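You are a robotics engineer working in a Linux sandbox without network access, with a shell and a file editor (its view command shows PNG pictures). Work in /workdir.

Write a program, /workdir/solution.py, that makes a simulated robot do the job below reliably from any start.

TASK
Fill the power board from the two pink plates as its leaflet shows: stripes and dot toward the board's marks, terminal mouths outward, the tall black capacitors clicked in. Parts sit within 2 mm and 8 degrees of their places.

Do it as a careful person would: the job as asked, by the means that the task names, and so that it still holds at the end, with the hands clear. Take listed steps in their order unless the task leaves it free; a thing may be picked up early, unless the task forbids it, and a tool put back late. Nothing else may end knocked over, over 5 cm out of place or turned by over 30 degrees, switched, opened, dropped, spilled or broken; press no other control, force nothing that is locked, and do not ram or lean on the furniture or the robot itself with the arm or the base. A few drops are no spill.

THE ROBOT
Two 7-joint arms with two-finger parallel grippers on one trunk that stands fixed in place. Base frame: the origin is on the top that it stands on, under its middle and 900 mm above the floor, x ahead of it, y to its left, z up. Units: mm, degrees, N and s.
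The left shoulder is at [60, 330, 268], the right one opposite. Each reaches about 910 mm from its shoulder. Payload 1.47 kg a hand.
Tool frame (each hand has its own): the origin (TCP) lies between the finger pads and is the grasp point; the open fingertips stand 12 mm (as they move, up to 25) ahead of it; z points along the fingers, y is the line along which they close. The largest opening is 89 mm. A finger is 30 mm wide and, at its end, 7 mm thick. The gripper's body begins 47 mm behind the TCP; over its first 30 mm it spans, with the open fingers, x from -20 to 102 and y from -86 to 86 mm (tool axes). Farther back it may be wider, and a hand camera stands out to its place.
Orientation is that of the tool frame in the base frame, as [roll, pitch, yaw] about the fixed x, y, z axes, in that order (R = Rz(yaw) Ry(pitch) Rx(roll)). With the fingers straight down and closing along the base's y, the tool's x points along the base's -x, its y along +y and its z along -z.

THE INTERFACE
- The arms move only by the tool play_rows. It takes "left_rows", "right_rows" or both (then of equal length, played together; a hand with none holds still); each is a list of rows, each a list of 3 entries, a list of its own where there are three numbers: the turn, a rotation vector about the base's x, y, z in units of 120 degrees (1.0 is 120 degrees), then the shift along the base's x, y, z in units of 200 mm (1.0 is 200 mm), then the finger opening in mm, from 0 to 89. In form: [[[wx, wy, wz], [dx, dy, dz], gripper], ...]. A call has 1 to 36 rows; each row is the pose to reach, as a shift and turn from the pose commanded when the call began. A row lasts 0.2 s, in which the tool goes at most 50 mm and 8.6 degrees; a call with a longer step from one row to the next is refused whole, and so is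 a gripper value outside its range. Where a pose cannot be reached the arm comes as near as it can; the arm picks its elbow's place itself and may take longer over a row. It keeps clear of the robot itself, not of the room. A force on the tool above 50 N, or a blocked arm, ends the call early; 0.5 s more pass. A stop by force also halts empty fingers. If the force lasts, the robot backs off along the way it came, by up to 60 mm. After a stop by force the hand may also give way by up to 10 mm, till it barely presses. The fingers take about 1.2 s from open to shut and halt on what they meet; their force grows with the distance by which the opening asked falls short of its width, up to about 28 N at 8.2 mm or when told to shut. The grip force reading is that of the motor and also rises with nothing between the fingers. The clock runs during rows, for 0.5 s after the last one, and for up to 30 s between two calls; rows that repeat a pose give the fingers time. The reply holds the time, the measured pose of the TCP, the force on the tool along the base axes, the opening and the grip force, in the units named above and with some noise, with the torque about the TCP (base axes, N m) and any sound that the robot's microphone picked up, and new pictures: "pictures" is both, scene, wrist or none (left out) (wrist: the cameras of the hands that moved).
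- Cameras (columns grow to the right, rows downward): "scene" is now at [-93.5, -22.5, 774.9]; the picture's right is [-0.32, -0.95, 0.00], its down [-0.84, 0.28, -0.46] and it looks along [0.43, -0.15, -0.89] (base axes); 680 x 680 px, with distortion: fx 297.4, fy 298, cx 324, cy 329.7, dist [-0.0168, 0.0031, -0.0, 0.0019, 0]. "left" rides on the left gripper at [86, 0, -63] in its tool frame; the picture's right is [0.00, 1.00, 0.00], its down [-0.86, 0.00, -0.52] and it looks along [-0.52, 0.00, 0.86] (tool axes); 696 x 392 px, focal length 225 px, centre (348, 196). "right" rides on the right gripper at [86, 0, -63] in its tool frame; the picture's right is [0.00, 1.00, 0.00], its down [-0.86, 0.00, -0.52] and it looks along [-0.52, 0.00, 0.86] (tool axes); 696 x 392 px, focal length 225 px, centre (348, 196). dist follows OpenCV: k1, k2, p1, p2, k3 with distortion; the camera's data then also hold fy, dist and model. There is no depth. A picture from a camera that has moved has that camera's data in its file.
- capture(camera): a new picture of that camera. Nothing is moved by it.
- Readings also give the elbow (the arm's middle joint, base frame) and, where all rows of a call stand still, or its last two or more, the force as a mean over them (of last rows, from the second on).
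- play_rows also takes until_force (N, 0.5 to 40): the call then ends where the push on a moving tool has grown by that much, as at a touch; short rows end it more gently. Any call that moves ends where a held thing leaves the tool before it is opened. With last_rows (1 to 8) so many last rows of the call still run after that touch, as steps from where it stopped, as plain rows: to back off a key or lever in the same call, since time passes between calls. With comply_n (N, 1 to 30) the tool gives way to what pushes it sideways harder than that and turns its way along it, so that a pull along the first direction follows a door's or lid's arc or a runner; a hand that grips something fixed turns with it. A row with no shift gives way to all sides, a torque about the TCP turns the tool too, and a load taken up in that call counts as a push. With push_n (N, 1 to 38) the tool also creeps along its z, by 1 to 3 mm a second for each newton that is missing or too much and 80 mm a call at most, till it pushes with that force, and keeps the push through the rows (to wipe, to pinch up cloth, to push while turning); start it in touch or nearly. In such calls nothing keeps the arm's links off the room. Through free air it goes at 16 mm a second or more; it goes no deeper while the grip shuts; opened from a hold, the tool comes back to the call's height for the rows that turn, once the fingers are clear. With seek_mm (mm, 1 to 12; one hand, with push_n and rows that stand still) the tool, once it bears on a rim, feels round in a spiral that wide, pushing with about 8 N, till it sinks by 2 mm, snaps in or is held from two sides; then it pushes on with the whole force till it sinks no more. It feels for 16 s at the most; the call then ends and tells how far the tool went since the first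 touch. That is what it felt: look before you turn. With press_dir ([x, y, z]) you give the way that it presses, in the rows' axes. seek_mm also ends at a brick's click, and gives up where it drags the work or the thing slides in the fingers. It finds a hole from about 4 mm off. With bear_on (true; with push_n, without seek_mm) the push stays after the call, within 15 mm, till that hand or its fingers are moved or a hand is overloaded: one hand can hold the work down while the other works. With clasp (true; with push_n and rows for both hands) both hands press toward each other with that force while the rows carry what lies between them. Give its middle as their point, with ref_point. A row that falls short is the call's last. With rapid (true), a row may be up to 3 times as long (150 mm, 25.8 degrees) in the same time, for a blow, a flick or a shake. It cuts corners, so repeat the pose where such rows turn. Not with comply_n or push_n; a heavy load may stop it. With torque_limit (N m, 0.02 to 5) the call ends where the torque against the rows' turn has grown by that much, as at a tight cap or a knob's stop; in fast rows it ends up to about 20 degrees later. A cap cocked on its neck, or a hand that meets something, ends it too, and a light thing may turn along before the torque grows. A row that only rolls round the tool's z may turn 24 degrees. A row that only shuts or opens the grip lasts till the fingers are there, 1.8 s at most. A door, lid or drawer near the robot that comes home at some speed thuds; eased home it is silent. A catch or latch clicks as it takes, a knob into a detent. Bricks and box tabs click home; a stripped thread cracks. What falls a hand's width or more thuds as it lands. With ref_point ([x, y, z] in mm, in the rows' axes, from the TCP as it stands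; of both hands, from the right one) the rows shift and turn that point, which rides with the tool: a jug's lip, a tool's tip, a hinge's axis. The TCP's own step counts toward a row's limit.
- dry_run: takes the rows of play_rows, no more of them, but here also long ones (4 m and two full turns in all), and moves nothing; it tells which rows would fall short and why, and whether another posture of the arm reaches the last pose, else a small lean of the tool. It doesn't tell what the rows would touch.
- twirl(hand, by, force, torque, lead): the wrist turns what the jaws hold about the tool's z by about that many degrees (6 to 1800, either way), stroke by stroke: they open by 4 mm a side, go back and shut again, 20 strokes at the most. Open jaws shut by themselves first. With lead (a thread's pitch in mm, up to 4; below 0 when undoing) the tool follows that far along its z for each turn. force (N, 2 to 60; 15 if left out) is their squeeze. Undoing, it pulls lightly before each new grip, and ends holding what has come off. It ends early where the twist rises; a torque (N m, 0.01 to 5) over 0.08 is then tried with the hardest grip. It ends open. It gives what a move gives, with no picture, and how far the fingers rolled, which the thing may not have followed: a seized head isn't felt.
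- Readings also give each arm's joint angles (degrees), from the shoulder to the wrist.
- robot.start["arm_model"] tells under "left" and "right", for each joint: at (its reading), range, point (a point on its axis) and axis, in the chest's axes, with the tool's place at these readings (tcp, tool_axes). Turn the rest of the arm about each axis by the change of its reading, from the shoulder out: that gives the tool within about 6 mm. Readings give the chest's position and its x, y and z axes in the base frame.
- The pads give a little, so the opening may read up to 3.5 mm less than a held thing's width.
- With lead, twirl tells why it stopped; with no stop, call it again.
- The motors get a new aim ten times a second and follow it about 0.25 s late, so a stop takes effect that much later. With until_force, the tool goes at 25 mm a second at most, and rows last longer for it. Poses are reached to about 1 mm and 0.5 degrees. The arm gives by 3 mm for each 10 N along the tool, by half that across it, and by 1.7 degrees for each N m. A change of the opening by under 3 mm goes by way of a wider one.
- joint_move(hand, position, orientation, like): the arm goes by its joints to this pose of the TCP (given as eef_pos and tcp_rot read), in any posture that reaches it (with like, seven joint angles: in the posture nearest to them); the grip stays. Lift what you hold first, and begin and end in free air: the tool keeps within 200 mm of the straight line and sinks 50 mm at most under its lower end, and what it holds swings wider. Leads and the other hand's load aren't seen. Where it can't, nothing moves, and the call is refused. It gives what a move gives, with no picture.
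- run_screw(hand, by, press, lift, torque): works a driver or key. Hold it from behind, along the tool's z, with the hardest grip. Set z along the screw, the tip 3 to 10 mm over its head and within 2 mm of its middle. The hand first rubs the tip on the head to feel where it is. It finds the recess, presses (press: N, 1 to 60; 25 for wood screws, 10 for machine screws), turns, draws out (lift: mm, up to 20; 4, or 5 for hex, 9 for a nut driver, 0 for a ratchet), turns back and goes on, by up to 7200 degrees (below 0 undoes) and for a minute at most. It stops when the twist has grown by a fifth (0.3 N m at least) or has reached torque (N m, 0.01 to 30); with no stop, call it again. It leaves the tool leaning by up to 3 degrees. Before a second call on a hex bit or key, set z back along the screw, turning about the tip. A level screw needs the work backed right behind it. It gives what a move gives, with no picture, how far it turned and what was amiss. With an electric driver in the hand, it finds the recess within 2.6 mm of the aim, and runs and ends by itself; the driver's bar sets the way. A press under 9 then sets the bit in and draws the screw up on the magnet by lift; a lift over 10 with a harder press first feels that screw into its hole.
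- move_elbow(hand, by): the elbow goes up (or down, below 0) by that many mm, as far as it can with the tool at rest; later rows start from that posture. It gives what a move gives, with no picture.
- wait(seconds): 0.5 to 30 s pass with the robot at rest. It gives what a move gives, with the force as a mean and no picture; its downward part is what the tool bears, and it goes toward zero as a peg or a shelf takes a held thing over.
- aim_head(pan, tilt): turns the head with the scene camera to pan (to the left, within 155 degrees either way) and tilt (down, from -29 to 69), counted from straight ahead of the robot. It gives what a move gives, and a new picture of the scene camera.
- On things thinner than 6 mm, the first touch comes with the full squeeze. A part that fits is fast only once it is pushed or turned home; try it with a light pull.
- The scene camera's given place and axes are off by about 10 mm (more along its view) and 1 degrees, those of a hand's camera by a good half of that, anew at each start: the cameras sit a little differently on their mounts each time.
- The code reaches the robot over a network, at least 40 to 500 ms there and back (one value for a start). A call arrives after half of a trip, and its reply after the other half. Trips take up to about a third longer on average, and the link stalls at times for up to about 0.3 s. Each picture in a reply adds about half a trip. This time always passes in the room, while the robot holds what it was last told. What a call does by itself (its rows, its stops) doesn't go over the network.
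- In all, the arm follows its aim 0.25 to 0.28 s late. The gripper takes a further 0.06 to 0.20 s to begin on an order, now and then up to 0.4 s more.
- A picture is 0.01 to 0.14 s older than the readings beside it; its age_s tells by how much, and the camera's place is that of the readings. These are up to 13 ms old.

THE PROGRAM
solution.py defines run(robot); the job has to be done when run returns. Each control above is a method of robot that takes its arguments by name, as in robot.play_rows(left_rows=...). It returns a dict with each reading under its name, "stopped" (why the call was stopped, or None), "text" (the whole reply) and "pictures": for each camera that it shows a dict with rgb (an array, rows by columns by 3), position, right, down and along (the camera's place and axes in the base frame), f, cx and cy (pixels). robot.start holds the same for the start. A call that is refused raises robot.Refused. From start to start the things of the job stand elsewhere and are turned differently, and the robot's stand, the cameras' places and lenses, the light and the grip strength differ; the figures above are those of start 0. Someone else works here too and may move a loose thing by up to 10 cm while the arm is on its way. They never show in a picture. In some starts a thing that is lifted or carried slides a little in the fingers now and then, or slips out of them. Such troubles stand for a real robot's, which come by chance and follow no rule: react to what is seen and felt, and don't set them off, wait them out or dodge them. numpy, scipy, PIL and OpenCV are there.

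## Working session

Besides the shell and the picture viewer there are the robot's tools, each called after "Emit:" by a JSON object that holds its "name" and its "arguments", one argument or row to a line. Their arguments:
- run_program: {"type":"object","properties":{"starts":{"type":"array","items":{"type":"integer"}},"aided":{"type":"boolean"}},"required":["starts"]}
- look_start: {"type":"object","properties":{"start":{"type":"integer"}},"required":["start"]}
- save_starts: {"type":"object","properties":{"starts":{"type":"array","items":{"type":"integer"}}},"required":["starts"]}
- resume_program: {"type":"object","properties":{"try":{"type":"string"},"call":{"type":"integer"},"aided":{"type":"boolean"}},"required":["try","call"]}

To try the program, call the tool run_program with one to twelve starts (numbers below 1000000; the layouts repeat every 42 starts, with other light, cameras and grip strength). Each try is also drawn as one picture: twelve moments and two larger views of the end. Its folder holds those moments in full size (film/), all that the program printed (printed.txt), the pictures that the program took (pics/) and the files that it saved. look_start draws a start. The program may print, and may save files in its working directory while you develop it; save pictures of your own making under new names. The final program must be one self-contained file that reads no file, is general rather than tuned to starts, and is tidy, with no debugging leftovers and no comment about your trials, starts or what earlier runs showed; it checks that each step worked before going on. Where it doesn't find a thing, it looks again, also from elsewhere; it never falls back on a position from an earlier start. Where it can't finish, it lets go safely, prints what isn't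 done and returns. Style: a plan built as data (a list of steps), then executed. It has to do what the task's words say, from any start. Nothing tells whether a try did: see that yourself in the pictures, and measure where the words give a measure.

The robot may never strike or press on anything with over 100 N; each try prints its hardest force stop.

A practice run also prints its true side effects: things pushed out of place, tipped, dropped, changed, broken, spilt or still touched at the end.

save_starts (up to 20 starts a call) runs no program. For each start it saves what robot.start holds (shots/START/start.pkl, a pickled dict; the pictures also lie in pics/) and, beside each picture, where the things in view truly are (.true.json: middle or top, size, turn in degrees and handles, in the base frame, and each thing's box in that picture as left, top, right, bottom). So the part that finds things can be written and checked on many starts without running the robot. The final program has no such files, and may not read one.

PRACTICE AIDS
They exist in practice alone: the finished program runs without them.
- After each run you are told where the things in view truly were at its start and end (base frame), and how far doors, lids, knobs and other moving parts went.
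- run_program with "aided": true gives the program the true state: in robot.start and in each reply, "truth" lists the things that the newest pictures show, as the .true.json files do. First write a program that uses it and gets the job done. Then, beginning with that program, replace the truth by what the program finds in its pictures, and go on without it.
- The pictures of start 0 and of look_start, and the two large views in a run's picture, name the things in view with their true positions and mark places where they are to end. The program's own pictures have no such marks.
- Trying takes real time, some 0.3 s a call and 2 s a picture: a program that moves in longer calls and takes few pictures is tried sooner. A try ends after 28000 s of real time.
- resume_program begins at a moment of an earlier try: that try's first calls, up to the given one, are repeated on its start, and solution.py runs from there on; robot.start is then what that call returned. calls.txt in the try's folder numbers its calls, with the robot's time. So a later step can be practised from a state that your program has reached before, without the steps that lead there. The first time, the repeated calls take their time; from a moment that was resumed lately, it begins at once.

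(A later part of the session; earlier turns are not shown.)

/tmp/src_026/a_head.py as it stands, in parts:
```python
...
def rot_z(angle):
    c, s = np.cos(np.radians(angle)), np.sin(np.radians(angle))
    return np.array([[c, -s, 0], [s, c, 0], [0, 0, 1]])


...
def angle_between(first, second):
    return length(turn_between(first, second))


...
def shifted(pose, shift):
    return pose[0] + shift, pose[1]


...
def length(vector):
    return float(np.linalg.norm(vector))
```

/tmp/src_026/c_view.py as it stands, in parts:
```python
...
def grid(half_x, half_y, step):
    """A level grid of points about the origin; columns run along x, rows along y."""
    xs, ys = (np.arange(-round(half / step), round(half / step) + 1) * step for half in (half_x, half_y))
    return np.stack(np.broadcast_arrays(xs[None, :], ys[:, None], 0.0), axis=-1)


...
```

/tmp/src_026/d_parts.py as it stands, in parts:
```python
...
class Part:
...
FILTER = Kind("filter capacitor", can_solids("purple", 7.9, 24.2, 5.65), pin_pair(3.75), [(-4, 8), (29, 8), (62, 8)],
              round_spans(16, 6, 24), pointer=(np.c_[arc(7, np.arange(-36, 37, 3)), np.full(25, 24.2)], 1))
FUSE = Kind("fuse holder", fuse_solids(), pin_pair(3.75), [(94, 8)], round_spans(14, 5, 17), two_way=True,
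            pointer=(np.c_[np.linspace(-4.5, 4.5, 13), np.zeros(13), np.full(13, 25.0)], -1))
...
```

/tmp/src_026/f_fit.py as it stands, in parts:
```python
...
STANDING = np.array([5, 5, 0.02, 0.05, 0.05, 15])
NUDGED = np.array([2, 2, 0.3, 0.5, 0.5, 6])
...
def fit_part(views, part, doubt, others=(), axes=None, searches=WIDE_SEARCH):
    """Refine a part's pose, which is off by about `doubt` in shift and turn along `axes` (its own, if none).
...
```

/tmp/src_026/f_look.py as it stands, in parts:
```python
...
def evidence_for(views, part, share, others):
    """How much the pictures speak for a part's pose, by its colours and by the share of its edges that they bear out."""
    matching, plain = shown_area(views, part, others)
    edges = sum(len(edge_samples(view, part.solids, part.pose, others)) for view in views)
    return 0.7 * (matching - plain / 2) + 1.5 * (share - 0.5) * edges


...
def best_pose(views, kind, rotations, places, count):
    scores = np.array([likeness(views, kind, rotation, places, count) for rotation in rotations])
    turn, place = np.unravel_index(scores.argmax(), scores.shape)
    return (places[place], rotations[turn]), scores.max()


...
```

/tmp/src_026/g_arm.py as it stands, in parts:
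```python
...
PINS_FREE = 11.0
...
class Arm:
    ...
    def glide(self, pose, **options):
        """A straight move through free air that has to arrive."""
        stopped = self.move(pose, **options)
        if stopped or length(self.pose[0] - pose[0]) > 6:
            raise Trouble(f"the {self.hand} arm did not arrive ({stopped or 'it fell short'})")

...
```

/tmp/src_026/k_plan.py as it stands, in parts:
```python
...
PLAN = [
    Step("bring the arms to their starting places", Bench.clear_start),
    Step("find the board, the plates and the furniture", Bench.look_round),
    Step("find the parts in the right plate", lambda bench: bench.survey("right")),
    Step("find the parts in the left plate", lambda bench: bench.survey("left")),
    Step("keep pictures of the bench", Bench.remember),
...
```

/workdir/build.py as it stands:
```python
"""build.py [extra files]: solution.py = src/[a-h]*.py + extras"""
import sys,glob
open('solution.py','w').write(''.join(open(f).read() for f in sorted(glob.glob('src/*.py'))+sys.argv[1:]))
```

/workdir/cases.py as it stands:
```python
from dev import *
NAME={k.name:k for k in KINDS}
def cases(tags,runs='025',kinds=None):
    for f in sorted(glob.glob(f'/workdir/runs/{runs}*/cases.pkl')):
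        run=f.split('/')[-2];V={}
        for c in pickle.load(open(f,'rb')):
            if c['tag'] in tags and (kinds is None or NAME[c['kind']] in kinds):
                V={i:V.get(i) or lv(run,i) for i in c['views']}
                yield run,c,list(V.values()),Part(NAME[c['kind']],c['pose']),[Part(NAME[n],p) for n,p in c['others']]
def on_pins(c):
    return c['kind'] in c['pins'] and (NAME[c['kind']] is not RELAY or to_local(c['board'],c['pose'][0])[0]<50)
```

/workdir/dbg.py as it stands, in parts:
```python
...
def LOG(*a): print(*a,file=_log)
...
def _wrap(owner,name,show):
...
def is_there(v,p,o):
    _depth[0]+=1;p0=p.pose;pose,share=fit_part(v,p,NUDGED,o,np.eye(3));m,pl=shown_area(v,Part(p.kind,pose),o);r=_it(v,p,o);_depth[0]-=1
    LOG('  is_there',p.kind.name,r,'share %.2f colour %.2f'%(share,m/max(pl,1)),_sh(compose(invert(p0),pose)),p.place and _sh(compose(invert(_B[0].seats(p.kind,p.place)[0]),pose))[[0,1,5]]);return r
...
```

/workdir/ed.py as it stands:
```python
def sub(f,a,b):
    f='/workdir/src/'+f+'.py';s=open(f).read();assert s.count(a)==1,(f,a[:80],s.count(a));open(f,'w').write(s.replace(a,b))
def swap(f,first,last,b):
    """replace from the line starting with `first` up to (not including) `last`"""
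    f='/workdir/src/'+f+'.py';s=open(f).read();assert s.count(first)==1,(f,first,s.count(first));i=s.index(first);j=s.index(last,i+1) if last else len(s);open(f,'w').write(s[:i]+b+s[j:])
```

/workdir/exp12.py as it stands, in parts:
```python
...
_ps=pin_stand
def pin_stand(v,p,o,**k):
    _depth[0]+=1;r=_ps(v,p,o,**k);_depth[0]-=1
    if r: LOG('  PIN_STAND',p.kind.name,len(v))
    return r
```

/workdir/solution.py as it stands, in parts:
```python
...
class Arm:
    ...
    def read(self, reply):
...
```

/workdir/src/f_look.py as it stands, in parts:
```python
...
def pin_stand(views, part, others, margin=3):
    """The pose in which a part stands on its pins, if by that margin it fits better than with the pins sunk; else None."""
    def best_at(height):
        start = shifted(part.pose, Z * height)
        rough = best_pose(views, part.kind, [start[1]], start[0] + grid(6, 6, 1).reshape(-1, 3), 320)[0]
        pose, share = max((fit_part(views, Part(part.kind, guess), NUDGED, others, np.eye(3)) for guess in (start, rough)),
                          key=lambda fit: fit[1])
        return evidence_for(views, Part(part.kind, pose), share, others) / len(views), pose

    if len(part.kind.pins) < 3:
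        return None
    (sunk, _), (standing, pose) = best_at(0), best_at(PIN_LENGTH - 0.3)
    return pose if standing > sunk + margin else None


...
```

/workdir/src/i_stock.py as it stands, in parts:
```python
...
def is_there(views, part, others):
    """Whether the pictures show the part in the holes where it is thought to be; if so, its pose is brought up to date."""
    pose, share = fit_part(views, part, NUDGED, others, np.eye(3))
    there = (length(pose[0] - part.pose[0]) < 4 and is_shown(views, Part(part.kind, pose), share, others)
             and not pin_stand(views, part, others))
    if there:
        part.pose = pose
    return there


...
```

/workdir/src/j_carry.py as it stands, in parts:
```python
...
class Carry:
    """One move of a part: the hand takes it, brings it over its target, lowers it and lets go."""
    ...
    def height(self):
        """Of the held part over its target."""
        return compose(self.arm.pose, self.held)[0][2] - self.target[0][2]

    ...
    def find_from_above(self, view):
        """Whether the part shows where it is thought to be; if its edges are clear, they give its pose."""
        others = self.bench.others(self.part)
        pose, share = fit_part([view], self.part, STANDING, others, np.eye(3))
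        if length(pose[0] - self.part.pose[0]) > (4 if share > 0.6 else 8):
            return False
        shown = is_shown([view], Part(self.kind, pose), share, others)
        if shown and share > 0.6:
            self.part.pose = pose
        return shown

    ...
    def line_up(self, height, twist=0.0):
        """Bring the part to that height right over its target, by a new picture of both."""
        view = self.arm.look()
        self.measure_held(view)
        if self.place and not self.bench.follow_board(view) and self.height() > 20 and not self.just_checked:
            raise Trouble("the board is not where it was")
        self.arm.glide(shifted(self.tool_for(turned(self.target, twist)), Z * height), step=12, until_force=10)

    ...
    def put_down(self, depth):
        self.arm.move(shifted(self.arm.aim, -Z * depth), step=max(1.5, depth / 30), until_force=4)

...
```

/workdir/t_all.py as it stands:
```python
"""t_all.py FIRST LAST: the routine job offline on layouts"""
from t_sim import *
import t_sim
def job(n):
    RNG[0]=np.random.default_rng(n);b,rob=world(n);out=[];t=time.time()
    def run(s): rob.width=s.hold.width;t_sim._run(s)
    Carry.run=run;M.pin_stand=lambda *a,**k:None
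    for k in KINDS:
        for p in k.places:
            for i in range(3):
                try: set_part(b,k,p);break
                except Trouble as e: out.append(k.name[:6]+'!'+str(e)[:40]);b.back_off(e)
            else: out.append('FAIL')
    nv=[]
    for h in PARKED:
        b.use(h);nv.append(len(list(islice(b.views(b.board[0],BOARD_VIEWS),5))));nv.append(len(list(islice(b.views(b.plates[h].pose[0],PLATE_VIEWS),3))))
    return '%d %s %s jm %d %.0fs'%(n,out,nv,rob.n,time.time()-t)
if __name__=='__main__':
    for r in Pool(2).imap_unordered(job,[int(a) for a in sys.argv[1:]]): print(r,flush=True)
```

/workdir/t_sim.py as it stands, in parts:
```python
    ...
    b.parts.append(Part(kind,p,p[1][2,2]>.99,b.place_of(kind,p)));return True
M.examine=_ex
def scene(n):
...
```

```bash
cd /workdir && export OMP_NUM_THREADS=1 OPENBLAS_NUM_THREADS=1 && python - <<'E'
from ed import *
swap('f_look','def pin_stand','    if len(part.kind.pins) < 3','''def refit(views, part, doubt, others):
    """A part's pose and share of edges borne out, fitted from where it is thought to be or where its colours are."""
    rough = best_pose(views, part.kind, [part.pose[1]], part.pose[0] + grid(6, 6, 1).reshape(-1, 3), 320)[0]
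    fits = [fit_part(views, Part(part.kind, start), doubt, others, np.eye(3)) for start in (part.pose, rough)]
    return fits[1] if fits[1][1] > fits[0][1] + 0.03 else fits[0]


def pin_stand(views, part, others, margin=3):
    """The pose in which a part stands on its pins, if by that margin it fits better than with the pins sunk; else None."""
    def best_at(height):
        pose, share = refit(views, Part(part.kind, shifted(part.pose, Z * height)), NUDGED, others)
        return evidence_for(views, Part(part.kind, pose), share, others) / len(views), pose

''')
sub('j_carry','pose, share = fit_part([view], self.part, STANDING, others, np.eye(3))','pose, share = refit([view], self.part, STANDING, others)')
sub('i_stock','pose, share = fit_part(views, part, NUDGED, others, np.eye(3))','pose, share = refit(views, part, NUDGED, others)')
E
cat > t_chk.py <<'E'
from cases import *
from multiprocessing import Pool
from types import SimpleNamespace as NS
def go(run):
    out=[]
    for run,c,V,p,o in cases(('there','left','above'),run):
        p0=p.pose
        if c['tag']=='there': r=is_there(V,p,o)
        else: r=(c['tag']=='above' or not pin_stand(V,p,o)) and Carry.find_from_above(NS(part=p,kind=p.kind,bench=NS(others=lambda *a:o)),V[0])
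        r=bool(r) and (c['tag']=='above' or length(p.pose[0]-p0[0])<3.2 and angle_between(p.pose[1],p0[1])<6)
        out.append((c['tag'],bool(on_pins(c)),r,run[-3:],p.kind.name))
    return out
R=sum(Pool(2).map(go,['025_start297','025_start311','025_start315','025_start317']),[])
print(Counter(r[:3] for r in R));print([r for r in R if r[1]==r[2]])
E
time python t_chk.py; SRC=/tmp/src_026 python t_chk.py
```

```text
Counter({('there', False, True): 215, ('above', False, True): 90, ('left', False, True): 66, ('there', True, False): 30, ('left', True, False): 14, ('there', False, False): 3, ('left', False, False): 2, ('left', True, True): 2, ('there', True, True): 2, ('above', False, False): 1})
[('above', False, False, '297', 'snap-in capacitor'), ('there', False, False, '297', 'regulator'), ('there', False, False, '297', 'regulator'), ('left', False, False, '311', 'ring choke'), ('left', True, True, '311', 'transformer'), ('there', True, True, '311', 'transformer'), ('there', True, True, '311', 'transformer'), ('left', True, True, '315', 'ring choke'), ('left', False, False, '317', 'output relay'), ('there', False, False, '317', 'output relay')]
Counter({('there', False, True): 215, ('above', False, True): 90, ('left', False, True): 66, ('there', True, False): 30, ('left', True, False): 15, ('there', False, False): 3, ('left', False, False): 2, ('there', True, True): 2, ('above', False, False): 1, ('left', True, True): 1})
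[('above', False, False, '297', 'snap-in capacitor'), ('there', False, False, '297', 'regulator'), ('there', False, False, '297', 'regulator'), ('left', False, False, '311', 'ring choke'), ('left', True, True, '311', 'transformer'), ('there', True, True, '311', 'transformer'), ('there', True, True, '311', 'transformer'), ('left', False, False, '317', 'output relay'), ('there', False, False, '317', 'output relay')]
real	1m35.310s
user	2m55.402s
sys	0m1.821s
```

```bash
cd /workdir && export OMP_NUM_THREADS=1 OPENBLAS_NUM_THREADS=1 && python - <<'E'
from ed import *
sub('f_look','''    fits = [fit_part(views, Part(part.kind, start), doubt, others, np.eye(3)) for start in (part.pose, rough)]
    return fits[1] if fits[1][1] > fits[0][1] + 0.03 else fits[0]
''','''    fits = [fit_part(views, Part(part.kind, start), doubt, others, np.eye(3)) for start in (part.pose, rough)]
    return max(fits, key=lambda fit: fit[1])
''')
E
cat > exp13.py <<'E'


# ---- practice only: only the thin cans, each toppled once
_rng=np.random.default_rng();_ins=Carry.insert;_todo=FILTER.places+FUSE.places
PLAN[:]=PLAN[:6]+[s for s in PLAN if 'filter' in s.name][:1]+[s for s in PLAN if 'fuse' in s.name]+[s for s in PLAN if 'filter' in s.name][2:]
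TIME_LIMIT=800
def _i(s):
    if s.place in _todo:
        _todo.remove(s.place);s.line_up(PINS_FREE)
        s.arm.glide(shifted(s.arm.aim,rot_z(_rng.uniform(0,360))@X*_rng.uniform(1.7,2.6)));s.put_down(PINS_FREE+6)
        LOG('#### ON PINS',s.kind.name,'%.1f'%s.height())
    else: _ins(s)
Carry.insert=_i
_wrap(Carry,'press',lambda r,s:'%.1f'%r)
run=_run
E
grep -v "\[\] " /tmp/t_all.txt; wc -l /tmp/t_all.txt; timeout 200 python t_all.py 14 21 17 16 15 23 41 33; python build.py dbg.py exp13.py && python -c "import solution; print([s.name for s in solution.PLAN][5:])"
```

```text
42 /tmp/t_all.txt
14 [] [5, 0, 5, 3] jm 77 29s
21 [] [5, 3, 5, 3] jm 92 38s
16 [] [5, 0, 5, 3] jm 82 24s
17 [] [5, 0, 5, 3] jm 90 35s
15 [] [5, 0, 5, 3] jm 80 24s
23 [] [5, 3, 5, 3] jm 89 22s
41 [] [5, 3, 5, 3] jm 83 23s
33 [] [5, 3, 5, 3] jm 79 23s
['take stock after a trouble', 'set the filter capacitor at (-4, 8)', 'set the fuse holder at (94, 8)', 'set the filter capacitor at (62, 8)']
```

```bash
cd /workdir && export OMP_NUM_THREADS=1 OPENBLAS_NUM_THREADS=1 && sed -i 's/^M.examine=_ex/M.examine=_ex;M.pin_stand=lambda *a,**k:None/' t_sim.py && rm -rf /tmp/src_028 && cp -r src /tmp/src_028 && (nohup sh -c "SRC=/tmp/src_028 python t_all.py $(seq -s ' ' 0 13) 18 19 20 22 $(seq -s ' ' 24 32) $(seq -s ' ' 34 40) > /tmp/t_all2.txt 2>&1; SRC=/tmp/src_028 timeout 900 python t_sim.py 0 80 > /tmp/t_sim2.txt 2>&1" >/dev/null 2>&1 &)
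```

```text
(no output)
```

Emit:
{"name": "run_program", "arguments": {
  "starts": [383,387,391,380,384,396],
  "aided": true
}}

```text
start 383: the program ran to its end; ended at 968 s after 473 calls; force stops 0; side effects: none; picture: runs/028_start383/film.png
truly, at the start (base frame, mm): solder pallet middle [310.0, -215.0, 12.0], turned -106.0 degrees; potted transformer middle [322.0, 84.0, 25.0], turned -5.0 degrees; finned regulator middle [313.0, 13.0, 27.0], turned -95.0 degrees; ring choke middle [268.0, 89.0, 24.0], turned -95.0 degrees; bridge rectifier middle [262.0, 17.0, 14.0], turned -5.0 degrees; film capacitor middle [222.0, 93.0, 18.0], turned -95.0 degrees; film capacitor middle [216.0, 21.0, 18.0], turned -5.0 degrees; mains terminal middle [173.0, 58.0, 18.0], turned -95.0 degrees; filter capacitor middle [241.0, -426.0, 21.0], turned -86.0 degrees; filter capacitor middle [244.0, -474.0, 21.0], turned 94.0 degrees; filter capacitor middle [248.0, -522.0, 21.0], turned -176.0 degrees; upright fuse holder middle [154.0, -529.0, 21.0], turned 4.0 degrees; output relay middle [194.0, -440.0, 19.0], turned 94.0 degrees; output relay middle [199.0, -509.0, 19.0], turned -86.0 degrees; output terminal middle [147.0, -433.0, 18.0], turned -86.0 degrees; output terminal middle [151.0, -481.0, 18.0], turned 94.0 degrees
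truly, at the end (base frame, mm): solder pallet middle [310.0, -215.0, 12.0], turned -106.0 degrees; potted transformer middle [322.0, 84.0, 25.0], turned -5.0 degrees; finned regulator middle [313.0, 13.0, 27.0], turned -95.0 degrees; ring choke middle [268.0, 89.0, 24.0], turned -95.0 degrees; bridge rectifier middle [262.0, 17.0, 14.0], turned -5.0 degrees; film capacitor middle [222.0, 93.0, 18.0], turned -95.0 degrees; film capacitor middle [216.0, 21.0, 18.0], turned -5.0 degrees; mains terminal middle [173.0, 58.0, 18.0], turned -95.0 degrees; filter capacitor middle [241.0, -426.0, 21.0], turned -86.0 degrees; filter capacitor middle [244.0, -474.0, 21.0], turned -90.0 degrees; filter capacitor middle [319.0, -213.0, 28.0], turned -99.0 degrees; upright fuse holder middle [292.0, -307.0, 29.0], turned -107.0 degrees; output relay middle [194.0, -440.0, 19.0], turned 94.0 degrees; output relay middle [199.0, -509.0, 19.0], turned -86.0 degrees; output terminal middle [147.0, -433.0, 18.0], turned -86.0 degrees; output terminal middle [151.0, -481.0, 18.0], turned 94.0 degrees
Trouble in 'set the filter capacitor at (-4, 8)': the right arm did not arrive (stopped in row 2 (right hand): the force on the tool changed by as much as was asked; the commanded pose now lies on the row's line, as far along as the tool got)
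Not done: set the filter capacitor at (62, 8)

start 387: the program ran to its end; ended at 821 s after 427 calls; force stops 0; side effects: none; picture: runs/028_start387/film.png
truly, at the start (base frame, mm): solder pallet middle [288.0, -225.0, 12.0], turned -81.0 degrees; potted transformer middle [360.0, 88.0, 25.0], turned -7.0 degrees; finned regulator middle [349.0, 17.0, 27.0], turned -97.0 degrees; ring choke middle [306.0, 95.0, 24.0], turned -97.0 degrees; bridge rectifier middle [297.0, 23.0, 14.0], turned -7.0 degrees; film capacitor middle [261.0, 101.0, 18.0], turned -97.0 degrees; film capacitor middle [252.0, 29.0, 18.0], turned -7.0 degrees; mains terminal middle [210.0, 69.0, 18.0], turned -97.0 degrees; filter capacitor middle [348.0, -430.0, 21.0], turned -95.0 degrees; filter capacitor middle [344.0, -478.0, 21.0], turned 85.0 degrees; filter capacitor middle [340.0, -526.0, 21.0], turned 175.0 degrees; upright fuse holder middle [246.0, -518.0, 21.0], turned -5.0 degrees; output relay middle [299.0, -436.0, 19.0], turned 85.0 degrees; output relay middle [293.0, -506.0, 19.0], turned -95.0 degrees; output terminal middle [254.0, -423.0, 18.0], turned -95.0 degrees; output terminal middle [250.0, -471.0, 18.0], turned 85.0 degrees
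truly, at the end (base frame, mm): solder pallet middle [288.0, -225.0, 12.0], turned -81.0 degrees; potted transformer middle [360.0, 88.0, 25.0], turned -7.0 degrees; finned regulator middle [349.0, 17.0, 27.0], turned -97.0 degrees; ring choke middle [306.0, 95.0, 24.0], turned -97.0 degrees; bridge rectifier middle [297.0, 23.0, 14.0], turned -7.0 degrees; film capacitor middle [261.0, 101.0, 18.0], turned -97.0 degrees; film capacitor middle [252.0, 29.0, 18.0], turned -7.0 degrees; mains terminal middle [210.0, 69.0, 18.0], turned -97.0 degrees; filter capacitor middle [348.0, -430.0, 21.0], turned -95.0 degrees; filter capacitor middle [296.0, -220.0, 28.0], turned -84.0 degrees; filter capacitor middle [340.0, -526.0, 21.0], turned 175.0 degrees; upright fuse holder middle [311.0, -316.0, 29.0], turned -77.0 degrees; output relay middle [299.0, -436.0, 19.0], turned 85.0 degrees; output relay middle [293.0, -506.0, 19.0], turned -95.0 degrees; output terminal middle [254.0, -423.0, 18.0], turned -95.0 degrees; output terminal middle [250.0, -471.0, 18.0], turned 85.0 degrees
Trouble in 'set the fuse holder at (94, 8)': the fuse holder does not go into its holes
Not done: set the filter capacitor at (62, 8)

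start 391: the program ran to its end; ended at 505 s after 288 calls; force stops 0; side effects: none; picture: runs/028_start391/film.png
truly, at the start (base frame, mm): solder pallet middle [295.0, -211.0, 12.0], turned -95.0 degrees; potted transformer middle [270.0, 53.0, 25.0], turned -1.0 degrees; finned regulator middle [267.0, -19.0, 27.0], turned -91.0 degrees; ring choke middle [216.0, 54.0, 24.0], turned -91.0 degrees; bridge rectifier middle [215.0, -18.0, 14.0], turned -1.0 degrees; film capacitor middle [170.0, 55.0, 18.0], turned -91.0 degrees; film capacitor middle [169.0, -17.0, 18.0], turned -1.0 degrees; mains terminal middle [123.0, 17.0, 18.0], turned -91.0 degrees; filter capacitor middle [317.0, -401.0, 21.0], turned -96.0 degrees; filter capacitor middle [313.0, -448.0, 21.0], turned 84.0 degrees; filter capacitor middle [308.0, -496.0, 21.0], turned 174.0 degrees; upright fuse holder middle [214.0, -487.0, 21.0], turned -6.0 degrees; output relay middle [269.0, -406.0, 19.0], turned 84.0 degrees; output relay middle [262.0, -475.0, 19.0], turned -96.0 degrees; output terminal middle [224.0, -391.0, 18.0], turned -96.0 degrees; output terminal middle [219.0, -439.0, 18.0], turned 84.0 degrees
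truly, at the end (base frame, mm): solder pallet middle [295.0, -211.0, 12.0], turned -95.0 degrees; potted transformer middle [270.0, 53.0, 25.0], turned -1.0 degrees; finned regulator middle [267.0, -19.0, 27.0], turned -91.0 degrees; ring choke middle [216.0, 54.0, 24.0], turned -91.0 degrees; bridge rectifier middle [215.0, -18.0, 14.0], turned -1.0 degrees; film capacitor middle [170.0, 55.0, 18.0], turned -91.0 degrees; film capacitor middle [169.0, -17.0, 18.0], turned -1.0 degrees; mains terminal middle [123.0, 17.0, 18.0], turned -91.0 degrees; filter capacitor middle [299.0, -274.0, 28.0], turned -95.0 degrees; filter capacitor middle [304.0, -208.0, 28.0], turned -90.0 degrees; filter capacitor middle [308.0, -496.0, 21.0], turned -10.0 degrees; upright fuse holder middle [296.0, -306.0, 29.0], turned 84.0 degrees; output relay middle [269.0, -406.0, 19.0], turned 84.0 degrees; output relay middle [262.0, -475.0, 19.0], turned -96.0 degrees; output terminal middle [224.0, -391.0, 18.0], turned -96.0 degrees; output terminal middle [219.0, -439.0, 18.0], turned 84.0 degrees
Trouble in 'set the filter capacitor at (62, 8)': the filter capacitor did not stay as it was put
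The board is filled.

start 380: the program ran to its end; ended at 588 s after 318 calls; force stops 0; side effects: none; picture: runs/028_start380/film.png
truly, at the start (base frame, mm): solder pallet middle [312.0, -223.0, 12.0], turned -104.0 degrees; potted transformer middle [358.0, 50.0, 25.0], turned -1.0 degrees; finned regulator middle [355.0, -22.0, 27.0], turned -91.0 degrees; ring choke middle [304.0, 50.0, 24.0], turned -91.0 degrees; bridge rectifier middle [303.0, -22.0, 14.0], turned -1.0 degrees; film capacitor middle [258.0, 51.0, 18.0], turned -91.0 degrees; film capacitor middle [257.0, -21.0, 18.0], turned -1.0 degrees; mains terminal middle [212.0, 14.0, 18.0], turned -91.0 degrees; filter capacitor middle [267.0, -443.0, 21.0], turned -89.0 degrees; filter capacitor middle [268.0, -491.0, 21.0], turned 91.0 degrees; filter capacitor middle [268.0, -539.0, 21.0], turned -179.0 degrees; upright fuse holder middle [174.0, -540.0, 21.0], turned 1.0 degrees; output relay middle [220.0, -453.0, 19.0], turned 91.0 degrees; output relay middle [220.0, -523.0, 19.0], turned -89.0 degrees; output terminal middle [173.0, -444.0, 18.0], turned -89.0 degrees; output terminal middle [174.0, -492.0, 18.0], turned 91.0 degrees
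truly, at the end (base frame, mm): solder pallet middle [312.0, -223.0, 12.0], turned -104.0 degrees; potted transformer middle [358.0, 50.0, 25.0], turned -1.0 degrees; finned regulator middle [355.0, -22.0, 27.0], turned -91.0 degrees; ring choke middle [304.0, 50.0, 24.0], turned -91.0 degrees; bridge rectifier middle [303.0, -22.0, 14.0], turned -1.0 degrees; film capacitor middle [258.0, 51.0, 18.0], turned -91.0 degrees; film capacitor middle [257.0, -21.0, 18.0], turned -1.0 degrees; mains terminal middle [212.0, 14.0, 18.0], turned -91.0 degrees; filter capacitor middle [305.0, -285.0, 28.0], turned -104.0 degrees; filter capacitor middle [338.0, -222.0, 26.0], turned -104.0 degrees; filter capacitor middle [268.0, -492.0, 21.0], turned -88.0 degrees; upright fuse holder middle [298.0, -316.0, 29.0], turned 79.0 degrees; output relay middle [220.0, -453.0, 19.0], turned 91.0 degrees; output relay middle [220.0, -523.0, 19.0], turned -89.0 degrees; output terminal middle [173.0, -444.0, 18.0], turned -89.0 degrees; output terminal middle [174.0, -492.0, 18.0], turned 91.0 degrees
The board is filled.

start 384: the program ran to its end; ended at 874 s after 464 calls; force stops 0; side effects: none; picture: runs/028_start384/film.png
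truly, at the start (base frame, mm): solder pallet middle [285.0, -218.0, 12.0], turned -84.0 degrees; potted transformer middle [381.0, 105.0, 25.0], turned 7.0 degrees; finned regulator middle [387.0, 34.0, 27.0], turned -83.0 degrees; ring choke middle [327.0, 99.0, 24.0], turned -83.0 degrees; bridge rectifier middle [335.0, 28.0, 14.0], turned 7.0 degrees; film capacitor middle [281.0, 94.0, 18.0], turned -83.0 degrees; film capacitor middle [290.0, 23.0, 18.0], turned 7.0 degrees; mains terminal middle [240.0, 51.0, 18.0], turned -83.0 degrees; filter capacitor middle [323.0, -398.0, 21.0], turned -92.0 degrees; filter capacitor middle [321.0, -446.0, 21.0], turned 88.0 degrees; filter capacitor middle [320.0, -494.0, 21.0], turned 178.0 degrees; upright fuse holder middle [226.0, -491.0, 21.0], turned -2.0 degrees; output relay middle [274.0, -407.0, 19.0], turned 88.0 degrees; output relay middle [272.0, -477.0, 19.0], turned -92.0 degrees; output terminal middle [229.0, -395.0, 18.0], turned -92.0 degrees; output terminal middle [227.0, -443.0, 18.0], turned 88.0 degrees
truly, at the end (base frame, mm): solder pallet middle [285.0, -218.0, 12.0], turned -84.0 degrees; potted transformer middle [381.0, 105.0, 25.0], turned 7.0 degrees; finned regulator middle [387.0, 34.0, 27.0], turned -83.0 degrees; ring choke middle [327.0, 99.0, 24.0], turned -83.0 degrees; bridge rectifier middle [335.0, 28.0, 14.0], turned 7.0 degrees; film capacitor middle [281.0, 94.0, 18.0], turned -83.0 degrees; film capacitor middle [290.0, 23.0, 18.0], turned 7.0 degrees; mains terminal middle [240.0, 51.0, 18.0], turned -83.0 degrees; filter capacitor middle [300.0, -278.0, 28.0], turned -84.0 degrees; filter capacitor middle [322.0, -446.0, 21.0], turned -83.0 degrees; filter capacitor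 middle [293.0, -213.0, 28.0], turned -84.0 degrees; upright fuse holder middle [303.0, -311.0, 29.0], turned 97.0 degrees; output relay middle [272.0, -477.0, 19.0], turned -92.0 degrees; output terminal middle [229.0, -395.0, 18.0], turned -92.0 degrees; output terminal middle [227.0, -443.0, 18.0], turned 88.0 degrees; snap-in capacitor middle [372.0, -408.0, 28.0], turned 88.0 degrees
Trouble in 'set the filter capacitor at (-4, 8)': the right arm was stopped on its way (stopped (right hand): the held thing left the tool; the commanded pose is now the measured one)
The board is filled.

start 396: the program ran to its end; ended at 981 s after 483 calls; force stops 0; side effects: none; picture: runs/028_start396/film.png
truly, at the start (base frame, mm): solder pallet middle [272.0, -226.0, 12.0], turned -100.0 degrees; potted transformer middle [387.0, 77.0, 25.0], turned 1.0 degrees; finned regulator middle [386.0, 5.0, 27.0], turned -89.0 degrees; ring choke middle [333.0, 76.0, 24.0], turned -89.0 degrees; bridge rectifier middle [334.0, 4.0, 14.0], turned 1.0 degrees; film capacitor middle [287.0, 75.0, 18.0], turned -89.0 degrees; film capacitor middle [288.0, 3.0, 18.0], turned 1.0 degrees; mains terminal middle [242.0, 37.0, 18.0], turned -89.0 degrees; filter capacitor middle [321.0, -442.0, 21.0], turned -93.0 degrees; filter capacitor middle [319.0, -490.0, 21.0], turned 87.0 degrees; upright fuse holder middle [222.0, -533.0, 21.0], turned -3.0 degrees; output relay middle [273.0, -449.0, 19.0], turned 87.0 degrees; output relay middle [269.0, -519.0, 19.0], turned -93.0 degrees; output terminal middle [227.0, -437.0, 18.0], turned -93.0 degrees; output terminal middle [225.0, -485.0, 18.0], turned 87.0 degrees; snap-in capacitor middle [371.0, -452.0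, 28.0], turned 87.0 degrees
truly, at the end (base frame, mm): solder pallet middle [272.0, -226.0, 12.0], turned -100.0 degrees; potted transformer middle [387.0, 77.0, 25.0], turned 1.0 degrees; finned regulator middle [386.0, 5.0, 27.0], turned -89.0 degrees; ring choke middle [333.0, 76.0, 24.0], turned -89.0 degrees; bridge rectifier middle [334.0, 4.0, 14.0], turned 1.0 degrees; film capacitor middle [287.0, 75.0, 18.0], turned -89.0 degrees; film capacitor middle [288.0, 3.0, 18.0], turned 1.0 degrees; mains terminal middle [242.0, 37.0, 18.0], turned -89.0 degrees; filter capacitor middle [281.0, -223.0, 28.0], turned -99.0 degrees; filter capacitor middle [275.0, -256.0, 28.0], turned 77.0 degrees; filter capacitor middle [316.0, -539.0, 21.0], turned 176.0 degrees; upright fuse holder middle [264.0, -320.0, 29.0], turned -101.0 degrees; output relay middle [273.0, -449.0, 19.0], turned 87.0 degrees; output relay middle [269.0, -519.0, 19.0], turned -93.0 degrees; output terminal middle [227.0, -437.0, 18.0], turned -93.0 degrees; output terminal middle [225.0, -485.0, 18.0], turned 87.0 degrees
Trouble in 'set the filter capacitor at (-4, 8)': the filter capacitor did not stay as it was put
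Trouble in 'set the filter capacitor at (-4, 8)': the right arm did not arrive (stopped in row 2 (right hand): the force on the tool changed by as much as was asked; the commanded pose now lies on the row's line, as far along as the tool got)
Trouble in 'set the fuse holder at (94, 8)': the fuse holder did not stay as it was put
Not done: set the filter capacitor at (62, 8)
```

```bash
cd /workdir && cp solution_026.bak solution.py; export OMP_NUM_THREADS=1 OPENBLAS_NUM_THREADS=1; grep -c -E "leant|blocked" runs/028_*/log.txt; grep -v "\[\] " /tmp/t_all2.txt; wc -l /tmp/t_all2.txt /tmp/t_sim2.txt; grep -c FAIL /tmp/t_sim2.txt; grep FAIL /tmp/t_sim2.txt | cut -c1-160; cat > uprights.py <<'E'
import re,glob,numpy as np
num=lambda s:np.array(s.split(),float)
for r in sorted(glob.glob('runs/028_*/log.txt')):
    L=open(r).read().split('\n');I=[i for i,l in enumerate(L) if l.startswith('==')]+[len(L)]
    for a,b in zip(I,I[1:]):
        m=re.match(r'== (.*) (left|right)( ROUGH)? from \[(.*?)\] to \[(.*?)\] tool \[(.*?)\] -> \[(.*?)\]',L[a]);s,t,g,e=(num(m[k]) for k in (4,5,6,7))
        seg=L[a:b]
        if any('ON PINS' in l for l in seg): continue
        res=[re.findall(r'\], (\d+)\)',l) for l in seg if 'recognise' in l][:1]
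        print(r[14:17],a+1,m[1][:4],m[2][0],'LU'[max(abs(s[3]),abs(s[4]))<20 and 1 or 0]+'LU'[max(abs(t[3]),abs(t[4]))<2 and 1 or 0],'lean %d>%d'%(g[4],e[1]),t[:3].round().astype(int),' '.join(l.split()[1] for l in seg if l.startswith('  press'))[:120],res,[l[3:50] for l in seg if l.startswith('!!') and 'NoWay' not in l][:1])
E
python uprights.py
```

```text
runs/028_start380/log.txt:0
runs/028_start383/log.txt:0
runs/028_start384/log.txt:0
runs/028_start387/log.txt:0
runs/028_start391/log.txt:0
runs/028_start396/log.txt:0
  34 /tmp/t_all2.txt
  80 /tmp/t_sim2.txt
 114 total
3
8 transform side [435 -72  21] !no way was found to bring the tran !no way was found to bring the tran !no way was found to bring the tran !no way was found to 
21 output te side [ 132 -310    7] !no way was found to bring the outp !no way was found to bring the outp !no way was found to bring the outp !no way was found
41 fuse hold down [ 236 -459   25] r side(9,-66 c10) !the right arm has no free way !no fuse holder was found !no fuse holder was found !no fuse holder was foun
380 207 fuse r LL lean 0>0 [ 274 -159   26]  [['90']] []
380 252 fuse r LU lean -61>30 [ 298 -317   19] 1.0 [['0']] []
380 357 filt r LL lean -1>0 [ 274 -160   27]  [['90']] []
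380 400 filt r LU lean -60>30 [ 306 -286   19] 5.9 0.6 [['0']] []
380 455 filt r UU lean 0>0 [ 268 -491   12] -0.2 [['0']] []
380 501 filt r UU lean 0>0 [ 306 -286   19] 0.5 [] []
383 153 filt r UU lean 5>5 [ 244 -474   12]  [['90']] ['glide Trouble the right arm did not arrive (sto']
383 210 filt l LU lean 43>-45 [ 319 -212   19] 5.6 5.6 5.5 5.4 5.6 5.5 5.3 5.5 5.5 5.6 5.5 5.6 5.7 5.7 5.6 5.8 5.7 5.6 5.9 5.7 5.9 5.6 5.8 6.0 5.8 5.4 5.6 5.5 5.5 5.5  [['90']] []
383 395 filt r LU lean -56>30 [ 318 -213   19] 5.7 5.7 5.8 5.8 5.7 5.6 5.8 5.7 0.1 [['0']] []
383 475 filt r UU lean 0>0 [ 244 -474   12] -0.2 [['0']] []
383 525 filt r UU lean 0>0 [ 318 -213   19] 5.7 [] []
383 632 fuse r LL lean 0>0 [ 278 -148   26]  [['90']] []
383 674 fuse r LU lean -64>25 [ 154 -529   12] 5.5 5.8 0.5 [['0']] []
383 734 fuse r UU lean 0>0 [ 292 -308   19] 6.3 [] []
384 115 filt r UU lean 0>0 [ 292 -213   19]  [['90']] ['travel Trouble the right arm was stopped on its']
384 231 filt l LU lean 27>-65 [ 292 -213   19] -1.3 [['0']] []
384 284 filt l UU lean 25>25 [ 321 -446   12] -0.4 [['0']] []
384 337 filt r UU lean 0>0 [ 292 -213   19] 0.4 [] []
384 434 fuse r LL lean 3>5 [ 332 -164   26]  [['90']] []
384 479 fuse r LU lean -61>30 [ 226 -491   12] 0.3 [['0']] []
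384 535 fuse r UU lean 0>0 [ 303 -311   19] 5.6 [] []
384 639 filt r LL lean 0>0 [ 262 -172   27]  [['90']] []
384 681 filt r LU lean -65>25 [ 300 -279   19] 5.7 -0.0 [['0']] []
387 217 fuse r LL lean 1>0 [ 340 -178   26]  [['90']] []
387 259 fuse r LU lean -60>30 [ 311 -316   19] 6.4 6.4 6.3 6.3 6.3 6.3 6.2 6.3 6.3 6.3 6.5 5.9 6.1 6.1 5.8 6.0 6.0 6.2 6.1 6.0 6.0 6.1 6.0 6.1 5.8 5.9 6.1 5.9 5.9 5.9  [['90']] ['insert Trouble the fuse holder does not go into']
387 624 fuse r LU lean -64>25 [ 312 -315   18] 1.0 [['0']] []
391 324 filt l LU lean -59>30 [ 304 -208   19] 1.0 [['0']] []
391 379 filt r LU lean 26>-65 [ 308 -496   12] -0.1 [['0']] []
391 440 filt r UU lean 0>0 [ 299 -274   19] 0.1 [] []
396 297 filt r UU lean 0>0 [ 281 -224   19] 0.0 [['0']] ['glide Trouble the right arm did not arrive (sto']
396 414 filt l LU lean -59>30 [ 275 -256   19] -0.0 [['0']] []
396 468 filt r UU lean 0>0 [ 280 -223   19] 1.3 [] []
396 635 fuse r LL lean -2>0 [ 268 -148   26]  [['90']] []
396 681 fuse r LU lean -61>30 [ 223 -533   12] 4.9 5.1 4.9 5.0 -0.6 [['0']] []
396 750 fuse r UU lean 0>0 [ 264 -320   19] 0.7 [] []
```

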